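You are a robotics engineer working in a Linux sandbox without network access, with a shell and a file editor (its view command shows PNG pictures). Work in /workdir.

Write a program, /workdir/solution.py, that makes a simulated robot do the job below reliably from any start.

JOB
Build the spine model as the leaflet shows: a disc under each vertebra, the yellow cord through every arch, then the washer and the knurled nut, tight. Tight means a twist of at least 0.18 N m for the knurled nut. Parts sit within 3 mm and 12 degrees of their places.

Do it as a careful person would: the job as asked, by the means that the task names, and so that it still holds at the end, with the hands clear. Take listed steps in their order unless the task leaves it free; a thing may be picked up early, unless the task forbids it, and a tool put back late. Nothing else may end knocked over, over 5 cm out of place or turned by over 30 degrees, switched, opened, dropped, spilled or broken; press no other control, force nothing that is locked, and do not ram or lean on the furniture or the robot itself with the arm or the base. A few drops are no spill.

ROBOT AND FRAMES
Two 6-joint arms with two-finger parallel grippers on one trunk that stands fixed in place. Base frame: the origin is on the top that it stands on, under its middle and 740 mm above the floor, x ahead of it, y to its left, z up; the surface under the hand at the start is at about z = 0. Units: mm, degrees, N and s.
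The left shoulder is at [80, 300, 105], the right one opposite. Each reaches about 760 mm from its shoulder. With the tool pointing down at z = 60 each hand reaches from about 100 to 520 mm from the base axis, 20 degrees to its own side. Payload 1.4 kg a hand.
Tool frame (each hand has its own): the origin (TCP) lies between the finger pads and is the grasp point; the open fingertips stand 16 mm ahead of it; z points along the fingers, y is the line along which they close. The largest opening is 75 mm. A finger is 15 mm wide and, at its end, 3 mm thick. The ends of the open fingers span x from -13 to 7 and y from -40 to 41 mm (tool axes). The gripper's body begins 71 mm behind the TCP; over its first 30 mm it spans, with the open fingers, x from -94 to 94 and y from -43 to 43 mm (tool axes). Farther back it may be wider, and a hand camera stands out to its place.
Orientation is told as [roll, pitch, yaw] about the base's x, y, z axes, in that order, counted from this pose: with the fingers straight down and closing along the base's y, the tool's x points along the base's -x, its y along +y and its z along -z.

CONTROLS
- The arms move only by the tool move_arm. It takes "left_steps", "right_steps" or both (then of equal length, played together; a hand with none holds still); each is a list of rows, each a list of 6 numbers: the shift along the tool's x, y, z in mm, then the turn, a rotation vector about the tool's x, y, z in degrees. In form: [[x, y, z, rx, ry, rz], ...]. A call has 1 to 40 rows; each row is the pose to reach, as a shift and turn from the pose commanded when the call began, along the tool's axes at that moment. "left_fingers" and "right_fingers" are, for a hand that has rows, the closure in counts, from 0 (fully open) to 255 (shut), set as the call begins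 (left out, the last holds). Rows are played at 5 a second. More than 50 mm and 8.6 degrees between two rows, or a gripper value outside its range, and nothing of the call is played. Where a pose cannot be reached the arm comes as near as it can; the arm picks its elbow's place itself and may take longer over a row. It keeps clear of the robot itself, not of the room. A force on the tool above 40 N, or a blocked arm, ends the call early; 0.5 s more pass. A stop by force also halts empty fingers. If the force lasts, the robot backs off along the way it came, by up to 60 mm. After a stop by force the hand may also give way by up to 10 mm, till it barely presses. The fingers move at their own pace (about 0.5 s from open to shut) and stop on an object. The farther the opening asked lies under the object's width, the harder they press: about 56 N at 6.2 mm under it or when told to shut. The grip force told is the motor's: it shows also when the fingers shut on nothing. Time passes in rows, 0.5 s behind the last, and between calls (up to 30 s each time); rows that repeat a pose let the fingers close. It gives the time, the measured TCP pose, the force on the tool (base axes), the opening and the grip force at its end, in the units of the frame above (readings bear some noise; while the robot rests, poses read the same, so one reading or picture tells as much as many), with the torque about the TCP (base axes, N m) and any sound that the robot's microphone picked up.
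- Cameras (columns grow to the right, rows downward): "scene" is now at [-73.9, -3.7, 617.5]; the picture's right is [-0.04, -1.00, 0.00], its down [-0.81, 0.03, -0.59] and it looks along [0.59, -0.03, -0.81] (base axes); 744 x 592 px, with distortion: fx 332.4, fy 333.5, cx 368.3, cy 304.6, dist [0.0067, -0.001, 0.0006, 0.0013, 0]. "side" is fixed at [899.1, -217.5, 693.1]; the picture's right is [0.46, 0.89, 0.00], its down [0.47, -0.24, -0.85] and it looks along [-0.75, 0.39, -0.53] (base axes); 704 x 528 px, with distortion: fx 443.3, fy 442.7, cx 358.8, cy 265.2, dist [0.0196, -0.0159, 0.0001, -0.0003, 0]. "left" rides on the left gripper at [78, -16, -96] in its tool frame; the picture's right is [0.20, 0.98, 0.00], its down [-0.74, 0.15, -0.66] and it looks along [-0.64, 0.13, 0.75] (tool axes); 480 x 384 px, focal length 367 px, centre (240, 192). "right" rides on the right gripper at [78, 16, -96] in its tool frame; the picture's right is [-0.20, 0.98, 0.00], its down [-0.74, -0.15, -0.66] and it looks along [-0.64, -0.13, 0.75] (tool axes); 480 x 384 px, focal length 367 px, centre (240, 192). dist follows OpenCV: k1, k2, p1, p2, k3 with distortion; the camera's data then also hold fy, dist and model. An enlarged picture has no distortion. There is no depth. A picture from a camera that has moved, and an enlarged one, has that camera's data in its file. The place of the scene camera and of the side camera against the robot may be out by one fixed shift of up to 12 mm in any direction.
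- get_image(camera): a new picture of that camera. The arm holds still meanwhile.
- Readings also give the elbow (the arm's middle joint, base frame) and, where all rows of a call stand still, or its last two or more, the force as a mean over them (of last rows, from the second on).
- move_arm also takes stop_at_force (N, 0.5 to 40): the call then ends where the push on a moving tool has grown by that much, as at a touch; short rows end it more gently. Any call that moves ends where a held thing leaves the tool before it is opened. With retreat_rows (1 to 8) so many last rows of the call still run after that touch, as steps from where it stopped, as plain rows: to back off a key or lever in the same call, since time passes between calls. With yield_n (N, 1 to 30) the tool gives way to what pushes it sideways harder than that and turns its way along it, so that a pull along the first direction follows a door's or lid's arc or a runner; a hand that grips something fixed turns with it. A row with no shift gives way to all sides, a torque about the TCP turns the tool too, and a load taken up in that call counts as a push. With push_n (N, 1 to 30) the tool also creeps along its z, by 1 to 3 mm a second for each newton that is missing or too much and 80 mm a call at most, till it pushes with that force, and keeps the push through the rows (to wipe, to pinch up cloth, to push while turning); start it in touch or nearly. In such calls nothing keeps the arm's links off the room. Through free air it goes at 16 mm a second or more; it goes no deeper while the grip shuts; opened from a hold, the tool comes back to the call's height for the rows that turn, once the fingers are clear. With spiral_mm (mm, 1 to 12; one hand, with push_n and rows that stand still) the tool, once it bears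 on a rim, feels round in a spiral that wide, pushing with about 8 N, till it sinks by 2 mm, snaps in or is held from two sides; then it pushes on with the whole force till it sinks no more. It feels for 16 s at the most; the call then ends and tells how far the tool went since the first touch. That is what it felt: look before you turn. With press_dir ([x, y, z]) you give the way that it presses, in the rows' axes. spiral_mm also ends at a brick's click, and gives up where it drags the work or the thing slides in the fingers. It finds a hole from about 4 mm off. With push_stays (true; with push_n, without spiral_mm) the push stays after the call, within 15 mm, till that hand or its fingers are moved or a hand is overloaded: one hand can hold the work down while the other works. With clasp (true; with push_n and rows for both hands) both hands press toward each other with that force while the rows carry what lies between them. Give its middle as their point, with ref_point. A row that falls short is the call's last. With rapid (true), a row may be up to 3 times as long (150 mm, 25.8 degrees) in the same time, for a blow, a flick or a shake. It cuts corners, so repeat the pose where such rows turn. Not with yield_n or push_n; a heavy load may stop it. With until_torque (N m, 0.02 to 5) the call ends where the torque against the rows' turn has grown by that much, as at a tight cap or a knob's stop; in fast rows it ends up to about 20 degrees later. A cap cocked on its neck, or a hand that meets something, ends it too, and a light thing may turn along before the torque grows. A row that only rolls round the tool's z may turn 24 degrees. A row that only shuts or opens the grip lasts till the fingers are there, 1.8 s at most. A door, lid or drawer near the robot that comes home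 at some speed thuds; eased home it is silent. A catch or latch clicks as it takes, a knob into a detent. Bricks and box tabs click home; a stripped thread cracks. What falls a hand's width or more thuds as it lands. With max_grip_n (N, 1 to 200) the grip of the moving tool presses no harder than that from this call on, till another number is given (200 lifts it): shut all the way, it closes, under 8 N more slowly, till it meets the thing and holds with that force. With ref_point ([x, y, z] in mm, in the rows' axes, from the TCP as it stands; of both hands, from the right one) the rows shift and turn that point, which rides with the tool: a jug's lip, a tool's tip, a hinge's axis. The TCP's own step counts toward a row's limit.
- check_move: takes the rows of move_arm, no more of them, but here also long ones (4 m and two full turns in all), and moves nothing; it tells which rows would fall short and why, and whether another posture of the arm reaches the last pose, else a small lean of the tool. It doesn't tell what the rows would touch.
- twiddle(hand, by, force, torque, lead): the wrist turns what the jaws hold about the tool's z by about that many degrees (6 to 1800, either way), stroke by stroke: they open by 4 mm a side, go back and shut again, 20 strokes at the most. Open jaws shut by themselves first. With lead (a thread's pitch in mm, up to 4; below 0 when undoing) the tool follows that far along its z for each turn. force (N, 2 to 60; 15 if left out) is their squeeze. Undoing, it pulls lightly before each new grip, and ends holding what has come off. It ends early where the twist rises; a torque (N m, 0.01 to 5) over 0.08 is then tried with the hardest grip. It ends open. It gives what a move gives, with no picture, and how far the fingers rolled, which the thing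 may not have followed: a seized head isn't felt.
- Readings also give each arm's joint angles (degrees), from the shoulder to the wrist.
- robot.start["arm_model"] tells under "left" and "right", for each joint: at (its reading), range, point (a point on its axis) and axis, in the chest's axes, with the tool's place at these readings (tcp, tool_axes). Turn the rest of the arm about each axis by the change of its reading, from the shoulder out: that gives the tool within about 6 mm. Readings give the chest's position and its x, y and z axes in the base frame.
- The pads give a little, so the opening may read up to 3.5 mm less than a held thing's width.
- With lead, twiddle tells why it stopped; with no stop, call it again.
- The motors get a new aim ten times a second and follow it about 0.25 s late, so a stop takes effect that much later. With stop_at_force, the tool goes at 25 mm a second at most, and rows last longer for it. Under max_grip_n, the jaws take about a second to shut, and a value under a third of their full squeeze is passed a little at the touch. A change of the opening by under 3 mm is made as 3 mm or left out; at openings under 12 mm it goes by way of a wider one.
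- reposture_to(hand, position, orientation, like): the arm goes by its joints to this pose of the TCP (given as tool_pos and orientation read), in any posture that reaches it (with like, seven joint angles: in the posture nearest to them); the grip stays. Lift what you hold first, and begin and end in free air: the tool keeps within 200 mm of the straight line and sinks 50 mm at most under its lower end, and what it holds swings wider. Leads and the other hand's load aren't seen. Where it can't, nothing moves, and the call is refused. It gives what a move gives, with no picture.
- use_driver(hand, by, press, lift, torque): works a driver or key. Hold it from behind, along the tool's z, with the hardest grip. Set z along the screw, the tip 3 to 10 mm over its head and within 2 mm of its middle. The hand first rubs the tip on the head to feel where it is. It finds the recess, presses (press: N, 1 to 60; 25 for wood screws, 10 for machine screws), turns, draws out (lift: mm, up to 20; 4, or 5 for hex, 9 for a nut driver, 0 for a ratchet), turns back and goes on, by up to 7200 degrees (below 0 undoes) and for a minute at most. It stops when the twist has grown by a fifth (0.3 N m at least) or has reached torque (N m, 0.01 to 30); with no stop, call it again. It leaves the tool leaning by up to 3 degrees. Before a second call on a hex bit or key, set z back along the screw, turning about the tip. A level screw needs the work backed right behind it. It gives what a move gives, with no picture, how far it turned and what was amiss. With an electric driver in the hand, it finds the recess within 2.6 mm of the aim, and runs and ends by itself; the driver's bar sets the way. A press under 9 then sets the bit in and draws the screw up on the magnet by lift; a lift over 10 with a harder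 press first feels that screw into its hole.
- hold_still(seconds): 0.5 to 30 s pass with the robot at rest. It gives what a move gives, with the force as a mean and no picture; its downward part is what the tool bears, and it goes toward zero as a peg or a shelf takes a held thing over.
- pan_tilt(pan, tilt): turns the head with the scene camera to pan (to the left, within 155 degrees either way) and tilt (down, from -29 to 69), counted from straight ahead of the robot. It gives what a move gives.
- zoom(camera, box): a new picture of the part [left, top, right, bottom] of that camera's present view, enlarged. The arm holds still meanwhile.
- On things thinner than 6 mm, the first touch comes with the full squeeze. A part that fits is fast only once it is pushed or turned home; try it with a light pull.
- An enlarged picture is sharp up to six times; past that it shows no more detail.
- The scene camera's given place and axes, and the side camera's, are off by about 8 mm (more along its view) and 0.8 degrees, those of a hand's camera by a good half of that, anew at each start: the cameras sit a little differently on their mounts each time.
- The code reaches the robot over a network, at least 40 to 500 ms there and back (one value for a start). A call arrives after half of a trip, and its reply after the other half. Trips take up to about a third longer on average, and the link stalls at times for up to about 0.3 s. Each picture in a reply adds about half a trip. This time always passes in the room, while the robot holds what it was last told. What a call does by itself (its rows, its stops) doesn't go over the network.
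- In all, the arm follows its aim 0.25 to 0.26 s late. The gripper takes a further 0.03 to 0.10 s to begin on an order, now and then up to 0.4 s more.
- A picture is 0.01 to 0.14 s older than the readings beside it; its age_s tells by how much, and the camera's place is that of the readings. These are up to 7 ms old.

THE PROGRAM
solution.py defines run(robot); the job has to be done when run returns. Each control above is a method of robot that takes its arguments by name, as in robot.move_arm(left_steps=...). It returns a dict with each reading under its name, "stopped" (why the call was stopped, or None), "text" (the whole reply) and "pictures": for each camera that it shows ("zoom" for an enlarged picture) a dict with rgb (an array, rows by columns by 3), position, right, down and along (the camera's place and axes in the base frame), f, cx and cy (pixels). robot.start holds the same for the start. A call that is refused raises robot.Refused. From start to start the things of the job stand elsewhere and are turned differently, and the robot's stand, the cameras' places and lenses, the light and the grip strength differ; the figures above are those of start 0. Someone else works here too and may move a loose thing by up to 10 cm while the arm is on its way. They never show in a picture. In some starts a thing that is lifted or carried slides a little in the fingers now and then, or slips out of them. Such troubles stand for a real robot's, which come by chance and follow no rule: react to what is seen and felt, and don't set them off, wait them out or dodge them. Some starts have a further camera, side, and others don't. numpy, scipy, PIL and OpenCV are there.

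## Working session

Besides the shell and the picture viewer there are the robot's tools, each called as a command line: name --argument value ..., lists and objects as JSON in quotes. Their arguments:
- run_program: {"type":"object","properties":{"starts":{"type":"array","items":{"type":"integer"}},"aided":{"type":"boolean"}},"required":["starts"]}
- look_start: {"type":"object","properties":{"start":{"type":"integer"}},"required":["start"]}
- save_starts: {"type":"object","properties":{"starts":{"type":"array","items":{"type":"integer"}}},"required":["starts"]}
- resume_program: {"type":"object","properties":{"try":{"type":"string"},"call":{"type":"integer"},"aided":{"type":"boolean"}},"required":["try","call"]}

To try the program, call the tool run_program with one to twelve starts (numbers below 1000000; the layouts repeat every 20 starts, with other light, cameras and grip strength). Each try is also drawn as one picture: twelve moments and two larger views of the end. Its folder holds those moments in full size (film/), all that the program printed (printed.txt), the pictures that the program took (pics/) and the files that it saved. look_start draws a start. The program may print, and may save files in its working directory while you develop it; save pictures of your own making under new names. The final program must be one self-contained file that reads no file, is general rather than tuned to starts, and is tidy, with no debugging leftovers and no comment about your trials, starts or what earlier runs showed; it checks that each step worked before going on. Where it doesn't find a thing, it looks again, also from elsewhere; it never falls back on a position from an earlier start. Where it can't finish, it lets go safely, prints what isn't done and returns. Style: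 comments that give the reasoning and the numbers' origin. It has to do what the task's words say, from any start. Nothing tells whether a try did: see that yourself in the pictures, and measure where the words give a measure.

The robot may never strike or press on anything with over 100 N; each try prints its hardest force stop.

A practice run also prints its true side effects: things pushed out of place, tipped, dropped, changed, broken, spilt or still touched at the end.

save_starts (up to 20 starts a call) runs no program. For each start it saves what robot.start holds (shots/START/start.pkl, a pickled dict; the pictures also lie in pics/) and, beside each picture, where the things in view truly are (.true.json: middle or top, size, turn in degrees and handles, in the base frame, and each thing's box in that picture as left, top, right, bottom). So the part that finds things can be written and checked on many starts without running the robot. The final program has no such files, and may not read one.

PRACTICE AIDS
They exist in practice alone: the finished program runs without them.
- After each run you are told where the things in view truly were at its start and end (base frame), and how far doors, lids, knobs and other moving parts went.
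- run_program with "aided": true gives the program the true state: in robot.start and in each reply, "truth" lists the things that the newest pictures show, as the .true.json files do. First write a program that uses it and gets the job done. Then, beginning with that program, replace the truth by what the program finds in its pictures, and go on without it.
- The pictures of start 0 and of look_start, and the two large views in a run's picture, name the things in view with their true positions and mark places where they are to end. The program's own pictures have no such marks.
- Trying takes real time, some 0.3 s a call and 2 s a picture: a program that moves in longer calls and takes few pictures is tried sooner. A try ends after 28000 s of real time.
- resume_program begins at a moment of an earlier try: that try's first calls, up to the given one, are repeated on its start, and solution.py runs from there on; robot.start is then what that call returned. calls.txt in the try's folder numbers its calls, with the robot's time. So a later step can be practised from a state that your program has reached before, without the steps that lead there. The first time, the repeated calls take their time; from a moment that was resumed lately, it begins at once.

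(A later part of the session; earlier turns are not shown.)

```bash
cd /workdir && cat src/50_vision.py
```

```text
# ------------------------------------------------------------------ seeing

def picture_pose(picture):
    pose = rigid(picture['position'])
    pose[:3, :3] = Rotation.from_matrix(np.c_[picture['right'], picture['down'], picture['along']]).as_matrix()
    return pose


class Camera:
    """The scene camera or, with an arm, a hand's camera."""

    def __init__(self, link, name, arm=None):
        self.link, self.name, self.arm = link, name, arm
        picture = link.robot.start['pictures'][name]
        self.size = np.array(picture['rgb'].shape[1::-1])
        self.f, self.middle = picture['f'], np.array([picture['cx'], picture['cy']])
        self.given = self.carried(picture)
        self.mount = np.zeros(6)        # error of the given place, in the camera's own axes

    def carried(self, picture):
        """The picture's given pose against what carries the camera."""
        carrier = self.arm.fk(self.arm.read) if self.arm else np.eye(4)
        return np.linalg.inv(carrier) @ picture_pose(picture)

    @property
    def local(self):
        return self.given @ rigid(self.mount[:3], self.mount[3:])

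    @property
    def pose(self):
        return self.arm.pose @ self.local if self.arm else self.local

    def look(self, point=None, half=None):
        """A whole picture, or one enlarged to show this many mm round a point."""
        if point is None:
            return View(self, self.link.call('get_image', camera=self.name)['pictures'][self.name])
        seen = apply(np.linalg.inv(self.pose), point)
        # Enlarging more than six times shows nothing new.
        share = np.clip(2 * half * self.f * np.linalg.norm(seen) / seen[2] ** 2 / self.size[1], 1 / 6, 1)
        low = np.clip(self.middle + self.f * seen[:2] / seen[2] - share * self.size / 2, 0, (1 - share) * self.size)
        box = [int(v) for v in (*low, *(low + share * self.size))]
        return View(self, self.link.call('zoom', camera=self.name, box=box)['pictures']['zoom'])


class View:
    """A picture. Its pose is worked out anew each time, so it follows the calibration."""

    def __init__(self, camera, picture):
        self.camera, self.rgb, self.f = camera, np.asarray(picture['rgb'], np.uint8), picture['f']
        self.middle = np.array([picture['cx'], picture['cy']]) - 0.5    # given for pixel corners
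        self.given = camera.carried(picture)
        self.angles = camera.arm.q - camera.arm.offset if camera.arm else None

    @property
    def local(self):
        return self.given @ rigid(self.camera.mount[:3], self.camera.mount[3:])

    @property
    def pose(self):
        arm = self.camera.arm
        return arm.fk(self.angles + arm.offset) @ self.local if arm else self.local

    @property
    def lens(self):
        """The projection of directions in the base frame."""
        return np.c_[self.f * np.eye(3, 2), [*self.middle, 1]] @ self.pose[:3, :3].T

    def pixels(self, points):
        seen = apply(np.linalg.inv(self.pose), points)
        return self.middle + self.f * seen[..., :2] / np.maximum(seen[..., 2:], 1)

    def border(self, points):
        """How many pixels inside the picture the points lie."""
        at = self.pixels(points)
        return np.minimum(at, np.array(self.rgb.shape[1::-1]) - 1 - at).min(axis=-1)

    def colours(self, points):
        """The picture resampled at a grid of points."""
        at = self.pixels(points).astype(np.float32)
        stride = np.median(np.linalg.norm(np.diff(at, axis=1), axis=2))
        rgb = cv2.GaussianBlur(self.rgb, (0, 0), min(stride, 20) / 2.5) if stride > 1.3 else self.rgb
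        return cv2.remap(rgb, at[..., 0], at[..., 1], cv2.INTER_CUBIC, borderMode=cv2.BORDER_REPLICATE)


class Stencil(View):
    """A view in which only that is light which an earlier one from the same place does not show."""

    def __init__(self, view, earlier):
        vars(self).update(vars(view))
        now, before = (cv2.GaussianBlur(np.float32(each.rgb), (0, 0), 1.0) + 1 for each in (view, earlier))

        def laid_over(creep):
            warp = (np.eye(3) + np.outer([*creep, 0], UP)) @ view.lens @ np.linalg.inv(earlier.lens)
            return cv2.warpPerspective(before, warp, now.shape[1::-1], borderMode=cv2.BORDER_REPLICATE)

        # A resting arm may creep by a few pixels unread, and the exposure differs from picture to picture.
        window = cv2.createHanningWindow(now.shape[1::-1], cv2.CV_32F)
        creep = cv2.phaseCorrelate(np.log(laid_over((0, 0))[..., 1]), np.log(now[..., 1]), window)[0]
        then = laid_over(np.multiply(creep, np.hypot(*creep) < 12))
        ratios = (now / then).reshape(-1, 3)
        counts, edges = np.histogram(ratios[:, 1], 50, (0.7, 1.4))
        then *= np.median(ratios[np.abs(ratios[:, 1] - edges[np.argmax(counts)]) < 0.05], axis=0)
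        # Grain makes a difference of up to 4 per cent, and more along sharp edges.
        change = np.abs(now - then) - 0.15 * (cv2.dilate(then, None) - cv2.erode(then, None))
        light = np.interp((change / (np.minimum(now, then) + 25)).max(axis=2), [0.04, 0.14], [100, 200])
        self.rgb = np.uint8(np.dstack([light] * 3))


def on_level(eye, through, z):
    """Where the ray from the eye through a point reaches height z."""
    return eye + (through - eye) * (z - eye[2]) / (through[2] - eye[2])


class Patch:
    """An upright cut-out of a view round a point, measured in mm at that point's distance.

    Outlines are matched against the direction of its edges, whose strength is capped,
    so neither the light nor the background's contrast matters much.
    """

    def __init__(self, view, centre, half, scale, tone, screens=None, smear=0.0):
        self.view, self.centre, self.scale = view, np.asarray(centre, float), scale
        self.eye = view.pose[:3, 3]
        self.depth = np.linalg.norm(self.centre - self.eye)
        along = unit(self.centre - self.eye)
        right = unit(np.cross(along, UP))
        self.axes = np.array([right, np.cross(along, right), along])
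        self.half = int(half * scale)
        ticks = np.arange(-self.half, self.half + 1) / scale
        self.points = self.point(np.stack(np.meshgrid(ticks, ticks), axis=-1))
        self.rgb = cv2.blur(view.colours(self.points), (1, 2 * int(smear * scale) + 1))
        self.shown = (view.border(self.points) > 2).astype(np.uint8)
        if screens is not None:
            spots, radii, depths = self.circles(screens[0], screens[1] + 1.5)
            hides = (depths > 10) & (depths < self.depth + 10) & (np.abs(spots).max(axis=1) < half + radii)
            for spot, radius in zip(spots[hides] * scale + self.half, radii[hides] * scale):
                cv2.circle(self.shown, (int(spot[0]), int(spot[1])), int(radius), 0, -1)
        smooth = cv2.GaussianBlur(np.log(self.rgb.astype(np.float32) + 12), (0, 0), 1.0)
        gx, gy = (cv2.Scharr(smooth, -1, k, 1 - k) / 32 for k in (1, 0))
        strength = np.sqrt((gx * gx + gy * gy).mean(axis=2)) + 1e-6
        grain = max(0.008, 3 * np.percentile(strength, 25))
        # Two layers hold an edge's direction without its sign, two the rise of the thing's own tone.
        plain = np.dstack([(gx * gx - gy * gy).mean(axis=2), 2 * (gx * gy).mean(axis=2)])
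        rise = np.dstack([gx @ tone, gy @ tone])
        self.toned = np.any(tone)
        self.field = np.dstack([plain / (strength * (strength + grain))[..., None],
                                rise / (np.linalg.norm(rise, axis=2, keepdims=True) + 2 * grain)])
        self.field = (self.field * self.shown[..., None]).astype(np.float32)

    def point(self, shift):
        return self.centre + shift @ self.axes[:2]

    def flat(self, points):
        seen = (points - self.eye) @ self.axes.T
        return seen[..., :2] * self.depth / np.maximum(seen[..., 2:], 1)

    def circles(self, centres, radii):
        depth = (centres - self.eye) @ self.axes[2]
        return self.flat(centres), radii * self.depth / np.maximum(depth, 1), depth

    def at(self, image, spots):
        index = np.clip(np.round(spots * self.scale).astype(int) + self.half, 0, 2 * self.half)
        return image[index[:, 1], index[:, 0]]

    def scores(self, outline, reach):
        """The outline's fit, 1 at best, for every shift up to reach (across, down) in mm.

        An outline has a row for each sample: x, y, outward normal, weight, and 1 if the
        thing's tone falls outward there.
        """
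        half = self.half - np.round(np.broadcast_to(reach, 2) * self.scale).astype(int)
        spots = outline[:, :2] * self.scale + half
        keep = ((spots >= 0) & (spots < 2 * half)).all(axis=1)
        spots, (nx, ny, weight, edge) = spots[keep], outline[keep, 2:].T
        signed = 0.5 * edge * self.toned
        values = np.c_[(1 - signed) * (nx * nx - ny * ny), (1 - signed) * 2 * nx * ny, -signed * nx, -signed * ny]
        template = np.zeros((2 * half[1] + 1, 2 * half[0] + 1, 4), np.float32)
        for corner in ((0, 0), (0, 1), (1, 0), (1, 1)):
            cell = spots.astype(int) + corner
            share = (1 - np.abs(spots - cell)).prod(axis=1) * weight / outline[:, 4].sum()
            np.add.at(template, (cell[:, 1], cell[:, 0]), values * share[:, None])
        return cv2.matchTemplate(self.field, template, cv2.TM_CCORR)

    def match(self, outline, reach):
        """The best fit and the shift that gives it."""
        scores = self.scores(outline, reach)
        row, column = np.unravel_index(np.argmax(scores), scores.shape)
        top = np.array([summit(scores[row], column), summit(scores[:, column], row)])
        return scores[row, column], (top - (np.array(scores.shape[::-1]) - 1) / 2) / self.scale

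    def adjust(self, outline_of, doubts):
        """The values (mm or degrees, each about 0) that lay an outline finely on the edges near it."""
        outline = outline_of(np.zeros(len(doubts)))
        outline = outline[self.at(self.shown, outline[:, :2]) > 0]
        if len(outline) < 8:
            return np.zeros(len(doubts))
        spots, normals = outline[:, :2], outline[:, 2:4]
        rates = []
        for change in np.eye(len(doubts)):
            other = outline_of(change)[:, :4]
            other = other[cKDTree(other * [1, 1, 3, 3]).query(outline[:, :4] * [1, 1, 3, 3])[1]]
            rates.append(((other[:, :2] - spots) * unit(normals + other[:, 2:])).sum(axis=1))
        rates = np.clip(np.transpose(rates), -1.3, 1.3)
        ticks = np.arange(-25, 26) / 10
        at = ((spots[:, None] + ticks[:, None] * normals[:, None]) * self.scale + self.half).astype(np.float32)
        across = cv2.remap(cv2.GaussianBlur(self.rgb.astype(np.float32), (0, 0), 0.7), at, None, cv2.INTER_CUBIC)
        steep = (np.gradient(across, 0.1 * self.scale, axis=1) ** 2).mean(axis=2) + 1e-3
        values = np.zeros(len(doubts))
        for window in np.geomspace(1.0, 0.9 / self.scale, 14):
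            pull = steep * np.exp(-0.5 * ((ticks - (rates @ values)[:, None]) / window) ** 2) + 1e-12
            # An edge counts in full from about three grey levels a pixel, and is good to 0.3 mm.
            weight = outline[:, 4] * pull.max(axis=1) / (pull.max(axis=1) + 9) / 0.3 ** 2
            values = np.linalg.solve(rates.T * weight @ rates + np.diag(1 / np.square(doubts)),
                                     rates.T * weight @ (pull @ ticks / pull.sum(axis=1)))
        return values

    def locate(self, outline, reach):
        """The best fit of a rigid outline, and its finely adjusted shift."""
        score, shift = self.match(outline, reach)
        doubts = np.clip(np.broadcast_to(reach, 2), 1e-3, 1)
        return score, shift + self.adjust(lambda more: outline + np.r_[shift + more, 0, 0, 0, 0], doubts)

    def share_shown(self, outline, shift):
        return np.average(self.at(self.shown, outline[:, :2] + shift), weights=outline[:, 4])


def summit(values, index):
    """The top of the parabola through a maximum and its neighbours."""
    if not 0 < index < len(values) - 1:
        return float(index)
    before, top, after = values[index - 1:index + 2]
    return index + 0.5 * (before - after) / min(before - 2 * top + after, -1e-9)


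def samples(polygon, weight=1.0, edge=1.0):
    """Outline rows along a closed convex polygon, about one to the mm."""
    sides = np.roll(polygon, -1, axis=0) - polygon
    along = np.r_[0, np.cumsum(np.linalg.norm(sides, axis=1))]
    count = int(along[-1]) + 8
    at = (np.arange(count) + 0.5) * along[-1] / count
    k = np.searchsorted(along, at) - 1
    spots = polygon[k] + unit(sides[k]) * (at - along[k])[:, None]
    normals = unit(sides[k])[:, ::-1] * [1, -1]
    normals *= np.sign(((spots - polygon.mean(axis=0)) * normals).sum())
    return np.c_[spots, normals, np.full(count, weight * along[-1] / count), np.full(count, edge)]


CIRCLE = level(np.arange(0, 360, 7.5))


def silhouette(clouds):
    """The outline of the union of the convex hulls of some flat point clouds."""
    hulls = [cv2.convexHull(cloud.astype(np.float32))[:, 0].astype(float) for cloud in clouds]
    outline = np.vstack([samples(hull) for hull in hulls])
    low = outline[:, :2].min(axis=0) - 2
    filled = np.zeros(((outline[:, :2].max(axis=0) + 2 - low) * 4).astype(int)[::-1], np.uint8)
    for hull in hulls:
        cv2.fillConvexPoly(filled, np.round((hull - low) * 4).astype(np.int32), 1)
    outside = np.round((outline[:, :2] + 0.5 * outline[:, 2:4] - low) * 4).astype(int)
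    return outline[filled[outside[:, 1], outside[:, 0]] == 0]


def rod_clouds(patch, shape, pose):
    ends = [patch.circles(apply(pose, end.reshape(-1, 3)), shape.radii) for end in (shape.starts, shape.ends)]
    return list(np.hstack([spots[:, None] + radii[:, None, None] * CIRCLE[::2, :2] for spots, radii, _ in ends]))


def part_outline(patch, kind, pose):
    """A part's silhouette, the near rim of its top and the rim of its hole."""
    def ring(half_axes, z):
        return patch.flat(apply(pose, CIRCLE * [*half_axes, 0] + z * UP))

    clouds = [np.vstack([ring(kind.half_axes - inset, z) for inset, z in rings]) for rings in kind.pieces]
    outline = [silhouette(clouds + rod_clouds(patch, kind.shape, pose))]
    # The top's edges fade out as the view gets grazing.
    plain = min(1, 5 * unit(patch.eye - pose[:3, 3] - kind.height * pose[:3, 2]) @ pose[:3, 2] - 0.15)
    if plain > 0 and not isinstance(patch.view, Stencil):
        rim = samples(ring(kind.half_axes - kind.pieces[-1][-1][0], kind.height), plain * (0.5 if kind.hue is None else 0.2), 0)
        hole = ring([kind.hole] * 2, kind.height)
        inward = unit(np.roll(hole, 1, axis=0) - np.roll(hole, -1, axis=0))[:, ::-1] * [-1, 1]
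        outline += [rim[rim[:, 2:4] @ (patch.axes[:2] @ pose[:3, 2]) < 0],
                    np.c_[hole, inward, np.tile([1.3 * plain, kind is DISC], (len(hole), 1))]]
    return np.vstack(outline)


class Sighting:
    """A part's match in one view, sought up to reach mm from where it is expected."""

    def __init__(self, view, part, reach, scale, screens=None):
        self.kind, self.reach = part.kind, reach
        shape = part.kind.shape
        extent = np.linalg.norm(np.maximum(-shape.low, shape.high) * [1, 0, 1]) + 6
        # A disc is lighter than the mat, but not than what shows behind it once it is lifted.
        tone = part.kind.tone * (part.kind is not DISC or part.place[2] < 40)
        if isinstance(view, Stencil):
            tone = -NUT.tone
        self.patch = Patch(view, part.top, extent + np.max(reach), scale, tone, screens)
        self.fit(part.pose)

    def fit(self, pose):
        """Match the part as it is turned in this pose."""
        part = Part(self.kind, pose).with_top(self.patch.centre)
        self.outline = part_outline(self.patch, self.kind, part.pose)
        score, self.shift = self.patch.match(self.outline, self.reach)
        self.shown = self.patch.share_shown(self.outline, self.shift)
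        self.score = score / max(self.shown, 0.5)
        self.part = part.with_top(self.patch.point(self.shift))
        return score

    def sharpen(self, depth=5.0, axes=(), turn=4.0, across=1.0):
        """Fit finely; the distance, told by the apparent size, and the turns may change by about so much."""
        start = self.part

        def changed(values):
            pose = turned(start.pose, values[3:] @ np.reshape(axes, (-1, 3)), start.top)
            return moved(pose, values[:2] @ self.patch.axes[:2] + values[2] * unit(start.top - self.patch.eye))

        values = self.patch.adjust(lambda v: part_outline(self.patch, self.kind, changed(v)),
                                   [across, 1, depth] + [turn] * len(axes))
        self.part = Part(self.kind, changed(values))
        self.shift = self.patch.flat(self.part.top)
        self.outline = part_outline(self.patch, self.kind, self.part.pose) - np.r_[self.shift, 0, 0, 0, 0]
        return self

    def at_height(self, z):
        """The part slid along the line of sight until its top is at height z."""
        return self.part.with_top(on_level(self.patch.eye, self.part.top, z))

    def colour(self, radius, percentile=50):
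        """Hue, saturation and value on a circle round the hole."""
        spots = self.patch.flat(apply(self.part.pose, CIRCLE * radius + self.kind.height * UP))
        shown = self.patch.at(self.patch.shown, spots) > 0
        rgb = np.percentile(self.patch.at(self.patch.rgb, spots[shown] if shown.any() else spots), percentile, axis=0)
        return cv2.cvtColor(np.uint8([[rgb]]), cv2.COLOR_RGB2HSV)[0, 0].astype(float)

    def convinces(self, least=0.5):
        """Whether the outline fits and the top has the right colour."""
        hue, saturation, value = self.colour(9)
        if self.kind.hue is not None:
            nearest = min(VERTEBRAE, key=lambda kind: abs(wrap(2 * (kind.hue - hue))))
            return self.score > least and saturation > 80 and nearest is self.kind
        dark = value < 0.52 * self.colour(self.kind.radius + 6, 80)[2]
        return self.score > least and (dark if self.kind is NUT else not dark and saturation < 80)


def orient(sightings, axes, steps):
    """Turn a part about these axes, by ever finer steps, while its sightings fit it better."""
    def total(pose):
        return np.mean([sighting.fit(pose) for sighting in sightings])

    best = sightings[0].part.pose
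    score = total(best)
    for step in steps:
        for _ in range(4):
            poses = [rigid(turn=way * step * np.array(axis)) @ best for axis in axes for way in (-1, 1)]
            scores = [total(pose) for pose in poses]
            if max(scores) <= score:
                break
            best, score = poses[np.argmax(scores)], max(scores)
    return total(best)


def find_yaw(sighting):
    poses = [rigid(turn=yaw * UP) for yaw in range(0, 360, 12)]
    sighting.fit(max(poses, key=sighting.fit))


def find_attitude(sightings, may_lean):
    """Refine a lying part's turn; it counts as leaning only if that fits clearly better."""
    yaw = [UP] if sightings[0].kind in VERTEBRAE else []
    first = sightings[0].part
    for sighting in sightings:
        sighting.fit(rigid(turn=first.yaw * UP))
    flat_score = orient(sightings, yaw, (6, 3, 1.5) if yaw else ())
    best = sightings[0].part.pose
    if may_lean:
        leaning = [first.pose] + [rigid(turn=22 * axis) @ best for axis in level(np.arange(0, 360, 45))]
        sightings[0].fit(max(leaning, key=lambda pose: sum(sighting.fit(pose) for sighting in sightings)))
        score = orient(sightings, yaw + [(1, 0, 0), (0, 1, 0)], (8, 4, 2))
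        if score > flat_score + 0.04 and sightings[0].part.slope > 9:
            best = sightings[0].part.pose
    for sighting in sightings:
        sighting.fit(best)


class Plan:
    """Several views joined into one that looks straight down."""

    pose = rigid((-1e3, 0, 1e6))

    def __init__(self, views):
        self.views = views

    def border(self, points):
        return np.max([view.border(points) for view in self.views], axis=0)

    def colours(self, points):
        best = np.argmax([view.border(points) for view in self.views], axis=0)
        return np.choose(best[..., None], [view.colours(points) for view in self.views])

    def view_of(self, point):
        return max(self.views, key=lambda view: view.border(point))


def rounded(half_sides, corner):
    """The rim of a rectangle with round corners."""
    return CIRCLE * corner + np.sign(CIRCLE + 1e-6) * [half_sides[0] - corner, half_sides[1] - corner, 0]


def find_plate(plan, near, rim, tone, yaws, reach, scale):
    """Fit and pose of a level plate; what lies above or below the height of near shows shifted in the plan."""
    patch = Patch(plan, near, np.linalg.norm(rim.max(axis=0)) + reach + 4, scale, np.float32(tone))
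    ray = near - plan.views[0].pose[:3, 3]
    rims = [apply(rigid(near, yaw * UP), rim) - rim[:, 2:] * ray / ray[2] for yaw in yaws]
    fits = [(*patch.match(silhouette([patch.flat(rim)]), reach), yaw) for rim, yaw in zip(rims, yaws)]
    score, shift, yaw = max(fits, key=lambda fit: fit[0])
    return score, rigid(patch.point(shift), yaw * UP)


def find_leaflet(view, near):
    """The leaflet's pose, from the black square of its last picture."""
    square = apply(near @ rigid(turn=(0, LEAFLET_LEAN - 90, 0)), rounded((35.5, 35.5), 11) + [48, -160, 0])
    patch = Patch(view, square.mean(axis=0), 160, 0.6, NUT.tone)
    score, shift = patch.match(silhouette([patch.flat(square)]), (110, 25))
    show('leaflet', patch, silhouette([patch.flat(square)]), shift, score)
    return moved(near, (score > 0.4) * (on_level(patch.eye, patch.point(shift), patch.centre[2]) - patch.centre))


def find_equipment(plan, mat):
    """The pose of the equipment right of the mat, from the dark line along its foot."""
    across = np.arange(-MAT_HALF[1] - 90, -MAT_HALF[1] + 10)
    grid = np.dstack(np.meshgrid(np.arange(-120, 300, 2.0), across, 0.0, indexing='ij'))
    light = np.median(np.log(plan.colours(apply(mat, grid))[..., 0] + 12.0), axis=0)
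    dip = (np.minimum(np.roll(light, 12), np.roll(light, -12)) - light)[12:-12]
    return mat @ rigid((0, across[12 + np.nonzero(dip >= dip.max() - abs(dip.max()) / 4)[0][-1]], 0))


def find_cord_tip(view, tip, reach, scale, screens=None):
    """Patch, fit and shift of the cord's last 25 mm; it tapers over the last 9."""
    patch = Patch(view, tip, reach + 28, scale, hue_tone(25), screens)
    rings = [(np.cos(a), 9 * np.sin(a) - 9) for a in np.linspace(0, np.pi / 2, 8)] + [(1, -60)]
    outline = silhouette([patch.flat(np.vstack([tip + r * CORD_RADIUS * CIRCLE + z * UP for r, z in rings]))])
    outline = outline[outline[:, 1] < 22]
    outline[outline[:, 1] < 5, 4] *= 2          # only the end tells the height
    score, shift = patch.locate(outline, reach)
    show('cord', patch, outline, shift, score)
    return patch, score, shift


def candidates(plan, kind, mat, leaflet):
    """The likeliest places of a part's top, from its hole and its colour or rim."""
    patch = Patch(plan, apply(mat, [70, 30, kind.height]), 410, 1.0, kind.tone)
    outline = [samples(kind.hole * CIRCLE[:, :2], 3.0, kind is DISC) * [1, 1, -1, -1, 1, 1]]
    if kind.hue is None:
        outline.append(samples((kind.radius - 0.5) * CIRCLE[:, :2]))
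    scores = patch.scores(np.vstack(outline), 385)
    if kind.hue is not None:
        hue, saturation, _ = cv2.split(cv2.cvtColor(patch.rgb, cv2.COLOR_RGB2HSV))
        alike = np.clip(1.5 - np.abs(wrap(2.0 * hue - 2 * kind.hue)) / 16, 0, 1) * (saturation > 90)
        scores = scores + cv2.blur(alike, (25, 25))[25:-25, 25:-25] - 0.7
    rows, columns = np.nonzero((scores == ndimage.maximum_filter(scores, 31)) & (scores > 0.12))
    places = patch.point(np.c_[columns, rows] - 385.0)[np.argsort(-scores[rows, columns])]
    # The leaflet shows look-alikes of every part; in the plan it fans out behind its foot.
    behind, beside, _ = apply(np.linalg.inv(leaflet), places).T
    return places[(behind < 3) | (np.abs(beside) > 210 + 0.25 * behind)]


def inside_mat(mat, point):
    """How far inside the mat's edge a point lies."""
    return (MAT_HALF - np.abs(apply(np.linalg.inv(mat), point)[..., :2])).min(axis=-1)


def rod_patch(view, foot, low, high, reach, scale, screens=None):
    """Patch and outline of the rod between two heights; smearing it lengthwise smooths the thread."""
    patch = Patch(view, foot + (low + high) / 2 * UP, max((high - low) / 2 + 1, reach + 6), scale, WASHER.tone, screens, 1.0)
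    heights = np.arange(low, high)
    spots, radii, _ = patch.circles(foot + np.outer(heights, UP), np.where(heights > THREAD_START, THREAD_RADIUS, ROD_RADIUS))
    return patch, np.array([[x + side * r, y, side, 0, 1, 0] for (x, y), r in zip(spots, radii) for side in (-1, 1)])


def locate_rod(patch, outline, reach):
    """Fit and shift of the rod in one patch; a strip of the cord behind it may be as wide, but is yellow."""
    fits = patch.scores(outline, (reach, 0))[0]
    columns = np.arange(len(fits)) - len(fits) // 2
    colourful = cv2.cvtColor(patch.rgb, cv2.COLOR_RGB2HSV)[:, patch.half + columns, 1].mean(axis=0) / 255
    rough = np.array([columns[np.argmax(fits - colourful / 2 - np.abs(columns) / patch.scale / 100)] / patch.scale, 0])
    score, shift = patch.locate(outline + np.r_[rough, 0, 0, 0, 0], (0.6, 0))
    return score / max(patch.share_shown(outline, rough), 0.4), rough + shift


def find_rod(cuts, near, reach):
    """The place on which several patches of the rod agree; one alone is easily misled by the cord."""
    ticks = np.arange(-reach, reach, 0.2)
    shifts = np.array([(x, y, 0) for x in ticks for y in ticks])
    total = 0
    for patch, outline in cuts:
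        fits = patch.scores(outline, (reach, 0))[0]
        total += np.interp(shifts @ patch.axes[0], (np.arange(len(fits)) - len(fits) // 2) / patch.scale, fits, 0, 0)
    return near + shifts[np.argmax(total)]


def find_fingertip(view, arm, side):
    """Patch, fit and shift of one fingertip of the hand that carries the camera."""
    inner = side * arm.width / 2
    patch = Patch(view, apply(arm.pose, [FINGER_EDGE, inner, 16]), 30, 3.0, NUT.tone)
    outline = silhouette([patch.flat(apply(arm.pose, FINGERTIP * [1, side, 1] + [FINGER_EDGE, inner, 16]))])
    outline = outline[np.linalg.norm(outline[:, :2], axis=1) < 14]
    score, shift = patch.locate(outline, 14)
    show('tip', patch, outline, shift, score)
    return patch, score, shift
```

```bash
cd /workdir && cat src/90_job.py
```

```text
# ----------------------------------------------------------------- the job

HOVER = 30.0            # a carried part arrives this far above the rod


class Builder(Handler):
    """Stacks the parts on the rod."""

    next_up = None          # the part that was last picked up to be threaded

    @property
    def seat(self):
        """The height above the mat at which the next part comes to rest."""
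        return NUT_RESTS if len(self.stack) == len(ORDER) - 1 else SEAT + sum(part.kind.height for part in self.stack)

    def on_rod(self, height):
        return self.stand @ rigid(height * UP)

    def lowest(self, arm, kind, grip):
        """How far down the rod this grip can take a part, and the joints' least room on the way."""
        heights = np.r_[ROD_TOP + HOVER, np.arange(ROD_TOP, self.seat, -6), self.seat]
        postures, room = arm.ik(np.array([self.on_rod(height) @ grip for height in heights]))
        things = self.things(arm, [self.other(arm), *self.stack])
        gaps = clearance(arm, postures, things, gripped_width(kind, grip))
        count = np.argmax(np.r_[(room < 4) | (gaps < 3), True])
        return (heights[count - 1], room[:count].min()) if count else (np.inf, -1)

    def threading_grips(self, arm, kind):
        """The grips with which this arm can thread a part, in the stand's frame, the best first."""
        grips = [grip for grip in grips_for(kind, THREADING_TILTS) if kind is NUT or kind is WASHER or askew(grip) < 45]
        room = arm.ik(np.array([self.on_rod(ROD_TOP) @ grip for grip in grips]))[1]
        rated = []
        for grip in np.array(grips)[room > 8]:
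            height, room = self.lowest(arm, kind, grip)
            # The rod meets the palm 110 mm above the fingertips; the first parts slide the rest.
            if height <= max(self.seat, ROD_TOP - 80):
                rated.append((min(room, 20) - height / 2 - 0.4 * askew(grip) * (kind in VERTEBRAE), grip))
        return [grip for _, grip in sorted(rated, key=lambda pair: -pair[0])]

    def fetch(self, kind):
        """Pick up a part of this kind ready for threading, or else lay it where that can be done."""
        self.next_up = None
        if not any(part.kind is kind for part in self.loose):
            self.search(kind)
        parts = [part for part in self.loose if part.kind is kind]
        if not parts:
            raise Trouble(f'no {kind.name} is to be seen')
        wanted = {arm: self.threading_grips(arm, kind) for arm in self.arms}
        if kind not in VERTEBRAE:
            # A round part may be taken from any side.
            wanted = {arm: grips_for(kind, THREADING_TILTS) if grips else [] for arm, grips in wanted.items()}
        options = [(rating - 0.15 * k * (kind in VERTEBRAE) + 5 * grips[k][2, 2] - np.linalg.norm(part.place - arm.points[0]) / 100
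                    - 0.01 * abs(wrap(heading(part.pose @ grips[k]) - bearing(part.place - arm.points[0]))),
                    arm, part, grips[k])
                   for arm, grips in wanted.items() for part in parts
                   for k, rating in enumerate(self.rate_grips(arm, part, part.pose, grips)) if rating > 1]
        if options:
            rating, arm, part, grip = max(options, key=lambda option: option[0])
            log('fetch', kind.name, arm.name, rating, part.place, 'az', heading(grip), 'above', grip[2, 3])
            self.next_up = part
            self.pick(arm, part, grip)
        elif not self.stage(parts, wanted):
            # Next best is to get it into the open, or else the parts that lie nearest to it.
            apart = {part: np.linalg.norm(part.place - parts[0].place) for part in self.loose}
            others = [part for part in sorted(apart, key=apart.get) if 0 < apart[part] < 120]
            if not any(self.shift(part, leeway) for part in parts + others for leeway in (LEEWAY, LEEWAY / 2)):
                raise Trouble(f'no hand can get at the {kind.name}')

    def shift(self, part, leeway):
        """Set a part aside by its freest grip; tells whether there was one."""
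        grips = grips_for(part.kind, ALL_TILTS)
        options = [(rating - 0.1 * askew(grip) * (part.kind in VERTEBRAE) - grip[2, 0], arm, grip) for arm in self.arms
                   for rating, grip in zip(self.rate_grips(arm, part, part.pose, grips, leeway), grips) if rating > 0]
        if options:
            _, arm, grip = max(options, key=lambda option: option[0])
            log('shift', part.kind.name, arm.name, leeway)
            self.pick(arm, part, grip, leeway)
            self.set_aside(arm)
        return bool(options)

    def stage(self, parts, wanted):
        """Move one of the parts to a place and turn in which a wanted grip is free; tells whether it could."""
        grips = grips_for(parts[0].kind, ALL_TILTS)
        options = [(self.rate_grips(arm, part, part.pose, grips), arm, part) for arm in self.arms for part in parts]
        for here, arm, part in sorted(options, key=lambda option: -option[0].max()):
            usable = [grip for grip, rating in zip(grips, here) if rating > max(0, here.max() - 6)]
            for taker in (arm, self.other(arm)) if usable else ():
                best = wanted[taker][:4] if part.kind in VERTEBRAE else wanted[taker][::2]
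                swings = (0, 25, -25, 50, -50) if part.kind in VERTEBRAE else (0, 60, -60, 120, -120, 180)
                for pose in self.free_poses(taker, part, part.place, [swing - heading(grip) for swing in swings for grip in best[:1]]):
                    if self.rate_grips(taker, part, pose, best).max() < 8:
                        continue
                    there = self.rate_grips(arm, part, pose, usable)
                    if there.max() > 3:
                        merit = np.minimum(there, self.rate_grips(arm, part, part.pose, usable)) - 99 * (there <= 3)
                        grip = usable[np.argmax(merit - [0.2 * askew(g) * (part.kind in VERTEBRAE) for g in usable])]
                        log('stage', part.kind.name, arm.name, part.place, part.yaw, '->', pose[:3, 3], bearing(pose[:3, 0]), 'grip', grip[:3, 2], askew(grip))
                        self.pick(arm, part, grip)
                        self.put_down(arm, pose)
                        return True
        return False

    def watch(self, arm):
        """Bring the other hand's camera to where it sees the rod's top across this hand."""
        other, grip = self.other(arm), np.linalg.inv(arm.load[1])
        azimuth = heading(self.stand @ grip)
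        wishes = [(distance, 45 + dip, azimuth + arm.side * apart, dip) for apart in (90, 100, 80, 112, 68, 125)
                  for distance in (275, 255, 235) for dip in (0, 6, 12)]
        lowered = arm.ik(self.on_rod(ROD_TOP) @ grip)[0]
        for posture in self.vantages(other, self.on_rod(ROD_TOP)[:3, 3], wishes, 12):
            if arms_apart(other, posture[None], arm, lowered)[0] > 10:
                return self.go(other, posture)
        raise Trouble('the free hand finds no view of the rod')

    def look_across(self, arm):
        half = 0.6 * arm.load[0].kind.shape.high[0] + 34
        return self.eyes[self.other(arm)].look(self.on_rod(ROD_TOP + 5)[:3, 3], half)

    def sight_rod(self, view):
        """Where a view shows the rod's top, and the level axis across that line of sight."""
        bare = np.clip(self.seat + 3, ROD_TOP - 36, ROD_TOP - 14)
        patch, outline = rod_patch(view, self.stand[:3, 3], bare, ROD_TOP - 3, 12, 5.0, self.screens([ROD, CORD, *self.stack]))
        score, shift = locate_rod(patch, outline, 12)
        show('rod', patch, outline, shift, score)
        if score < 0.35:
            raise Trouble('the rod is not where it was')
        # The cameras disagree by some mm; the stand's place is kept near their mean.
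        self.move_stand(rigid((score > 0.55) * shift[0] / 4 * patch.axes[0]))
        return patch.point(shift), unit(np.cross(patch.point(shift) - patch.eye, UP))

    @staticmethod
    def sight_held(view, part, reach, across, screens=None):
        """A held part as a view shows it; across is how far it is trusted sideways."""
        rough = Sighting(view, part, reach, 2.0, screens)
        # The black nut's lean cannot be told against the black fingers, and its bore forgives 7 degrees.
        axes = np.eye(3)[:0 if part.kind is NUT else 2 + (part.kind in VERTEBRAE)]
        if isinstance(view, Stencil) and len(axes):
            # Seen nearly edge-on, a lean toward the camera looks like one away from it,
            # so only a turn within the picture is tried.
            orient([rough], [unit(rough.patch.axes[2] * [1, 1, 0]), *axes[2:]], (5, 2))
        show('rough', rough)
        if rough.score < 0.25:
            raise Trouble(f'the {part.kind.name} does not sit right in the fingers')
        fine = Sighting(view, rough.part, (across, 1), 4.0, screens).sharpen(across, axes, 3, across)
        show('fine', fine)
        log('seen', view.camera.name, rough.score, fine.part.place - part.place, turn_of(fine.part.pose @ np.linalg.inv(part.pose)))
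        return fine.part

    def sight_side(self, arm, backdrop, reach):
        """Note how the other hand sees the part slid and tipped between the jaws.

        Gives the axis across that view, and how far along it hole and rod are apart. As both are
        in one picture, errors of the camera's own place cancel.
        """
        part, view = Part(arm.load[0].kind, arm.pose @ arm.load[1]), self.look_across(arm)
        rod, side_on = self.sight_rod(view)
        seen = self.sight_held(Stencil(view, backdrop), part, reach, 1.0)
        ahead = side_on @ (seen.place - rod)
        jaws, along = arm.pose[:3, 1], np.cross(arm.pose[:3, 1], UP)
        place = part.place + along * (ahead - side_on @ (part.place - self.stand[:3, 3])) / (side_on @ along)
        # The two arms disagree on heights by up to 4 mm, and the jaws hold the part midway.
        higher = seen.place[2] - part.place[2]
        place += (higher - np.clip(higher, -4, 4)) * UP + (arm.pose[:3, 3] - place) @ jaws * jaws
        arm.load = arm.load[0], np.linalg.inv(arm.pose) @ moved(seen.pose, place - seen.place)
        return side_on, ahead

    def sight_hole(self, arm, backdrop):
        """Note how the part sits in the fingers, and give how far its hole stands beside the rod."""
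        side_on, ahead = self.sight_side(arm, backdrop, (9, 7))
        seen = Part(arm.load[0].kind, arm.pose @ arm.load[1])
        view = self.eyes[arm].look(seen.place - 8 * UP, 0.4 * seen.kind.shape.high[0] + 30)
        rod, head_on = self.sight_rod(view)
        # The fingertips hide a small part's sides from their own camera, but they hold it midway.
        across = 1.0 if seen.kind in VERTEBRAE else 0.3
        own = self.sight_held(view, seen, (2.5 * across, seen.kind.height / 4 + 4), across,
                              self.screens([ROD, CORD, *self.stack]))
        # Each camera is believed on the lean that it sees as a turn of its picture.
        differ, sights = turn_of(seen.pose @ np.linalg.inv(own.pose)), np.cross([side_on, head_on], UP)
        turn = np.linalg.solve([*sights, UP], [sights[0] @ differ, 0, differ[2] / 2])
        arm.load = arm.load[0], np.linalg.inv(arm.pose) @ turned(own.pose, turn, own.place)
        return np.linalg.solve([side_on, head_on, UP], [ahead, head_on @ (own.place - rod), 0])

    def line_up(self, arm):
        """Bring the held part just over the rod; gives the tool's pose that sets it on the tip."""
        kind, held = arm.load[0].kind, arm.load[1]
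        if kind not in VERTEBRAE:
            # A round part's own x axis is free, so it is renamed to suit the best grip.
            swing = heading(np.linalg.inv(held)) - heading(self.threading_grips(arm, kind)[0])
            arm.load = arm.load[0], held @ rigid(turn=swing * UP)
        hover = self.on_rod(ROD_TOP + HOVER) @ np.linalg.inv(arm.load[1])
        # The room behind the rod is full of look-alikes, so it is first pictured with the part held high.
        self.go(arm, arm.ik(hand_pose(hover[:3, 3] + 35 * UP, 55, heading(hover)))[0])
        self.watch(arm)
        checkpoint(self)
        backdrop = self.look_across(arm)
        arm.slide(hover)
        # On its way the part may have slid by most of its height.
        self.sight_side(arm, backdrop, (16, 0.75 * kind.height + 5))
        arm.slide(moved(hover, (self.on_rod(ROD_TOP + 14) - hover @ arm.load[1])[:3, 3]))
        for count, gap in enumerate((8, 4, 10, 5, 4)):
            beside = self.sight_hole(arm, backdrop)
            now = arm.pose @ arm.load[1]
            turn = turn_of(self.stand @ np.linalg.inv(now)) * [1, 1, kind in VERTEBRAE]
            # The holes leave 3 degrees of play.
            goal = turned(arm.pose, turn * (np.linalg.norm(turn) > (2 if count else 1)), now[:3, 3])
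            goal = moved(goal, (MAT_TOP + ROD_TOP - now[2, 3]) * UP - beside)
            log('beside', beside, turn, now[2, 3] - MAT_TOP - ROD_TOP)
            if not 30 < np.degrees(np.arccos(-goal[2, 2])) < 72:
                raise Trouble(f'the {kind.name} has tipped too far in the fingers')
            # The joints stick and slip, so short moves are no better than about 1.5 mm.
            if count and np.linalg.norm(beside) < 1.6 + 0.4 * count and np.linalg.norm(turn) < 3 + count / 2:
                return goal
            arm.slide(moved(goal, gap * UP))
        raise Trouble(f'the {kind.name} does not come over the rod')

    def lower(self, arm, goal):
        """Take the held part down the rod, rubbing it about lightly where it catches; tells whether it got there."""
        self.make_way(arm, arm.line(goal), 3)
        arm.slide(goal, 30, trim=False)
        for stroke in (3.0, 4.0, 5.5):
            short = arm.pose[2, 3] - goal[2, 3]
            log('lower', (goal @ arm.load[1])[2, 3] - MAT_TOP, arm.pose[:3, 3] - goal[:3, 3], arm.reading('force'))
            if short < 4:
                break
            # Aimed 3 mm too low, the arm bears down with about 1 N while it draws a star.
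            star = [moved(goal, (short - 3) * UP + stroke * way) for way in level(157.5 * np.arange(9))]
            arm.play(np.repeat(arm.ik(np.array(star + [goal]), arm.aim)[0], 3, axis=0), trim=False)
        return arm.pose[2, 3] - goal[2, 3] < 6.5

    def thread(self, arm):
        """Lower the held part down the rod and let go of it."""
        kind = arm.load[0].kind
        on_tip = self.line_up(arm)
        checkpoint(self)
        end = min(self.lowest(arm, kind, np.linalg.inv(arm.load[1]))[0], max(self.seat, ROD_TOP - 60))
        try:
            # It may catch on the rod's tip, on the step under the thread and on the cord's tip.
            for height in sorted({max(end, h) for h in (ROD_TOP - 9, THREAD_START - 7, CORD_TOP - 20, end)}, reverse=True):
                if not self.lower(arm, moved(on_tip, (height - ROD_TOP) * UP)) and height >= CORD_TOP - 20:
                    raise Trouble(f'the {kind.name} catches on its way down')
        except Trouble:
            arm.slide(moved(on_tip, HOVER * UP), trim=False)
            raise
        self.settle(arm)

    def settle(self, arm):
        """Let go of a part over the rod; it counts as stacked once it is seen on its seat."""
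        part = self.let_go(arm)
        part.pose = self.on_rod(self.seat)
        self.stack.append(part)
        if not self.seen_seated(arm, part):
            self.stack.pop()
            self.review()
            if sum(other.kind is part.kind for other in self.loose + self.stack) == ORDER.count(part.kind):
                raise Trouble(f'the {part.kind.name} has fallen beside the rod')
            # It lies nowhere else, so it is on the rod; the next part's height will tell the rest.
            log('UNSURE', part.kind.name)
            part.pose = self.on_rod(self.seat)
            self.stack.append(part)

    def sight_stacked(self, view, part, reach):
        return Sighting(view, part, reach, 3.0, self.screens([ROD, PEDESTAL, *self.stack])).sharpen(1, [UP])

    def seen_seated(self, arm, part):
        """Whether the part shows at its seat's height, from one of up to three sides."""
        azimuth = heading(arm.pose)
        for swings in ((15, 5), (35, 45), (-10, -25)):
            wishes = [(distance, tilt, azimuth - arm.side * swing, 5) for swing in swings
                      for distance in (210, 240, 180) for tilt in (42, 32, 22, 52)]
            for posture in self.vantages(arm, part.top, wishes, 12, [self.other(arm)])[:1]:
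                self.go(arm, posture)
                sighting = self.sight_stacked(self.eyes[arm].look(part.top, 55), part, 7)
                show('seated', sighting)
                log('seated', part.kind.name, sighting.score, sighting.part.place - part.place, turn_of(sighting.part.pose @ np.linalg.inv(part.pose)))
                # The arm sags a little up here, so heights read about 2 mm too high.
                if sighting.score > 0.4 and abs(sighting.part.place[2] - part.place[2] - 2) < 4.5:
                    return True
        return False

    def add(self, kind):
        """Get a part of this kind from wherever it lies onto the stack."""
        for _ in range(4):
            for arm in self.arms:
                if arm.load and arm.load[0] is self.next_up:
                    return self.thread(arm)
                if arm.load:
                    self.set_aside(arm)
            self.fetch(kind)
        raise Trouble(f'the {kind.name} does not come to lie within reach')
```

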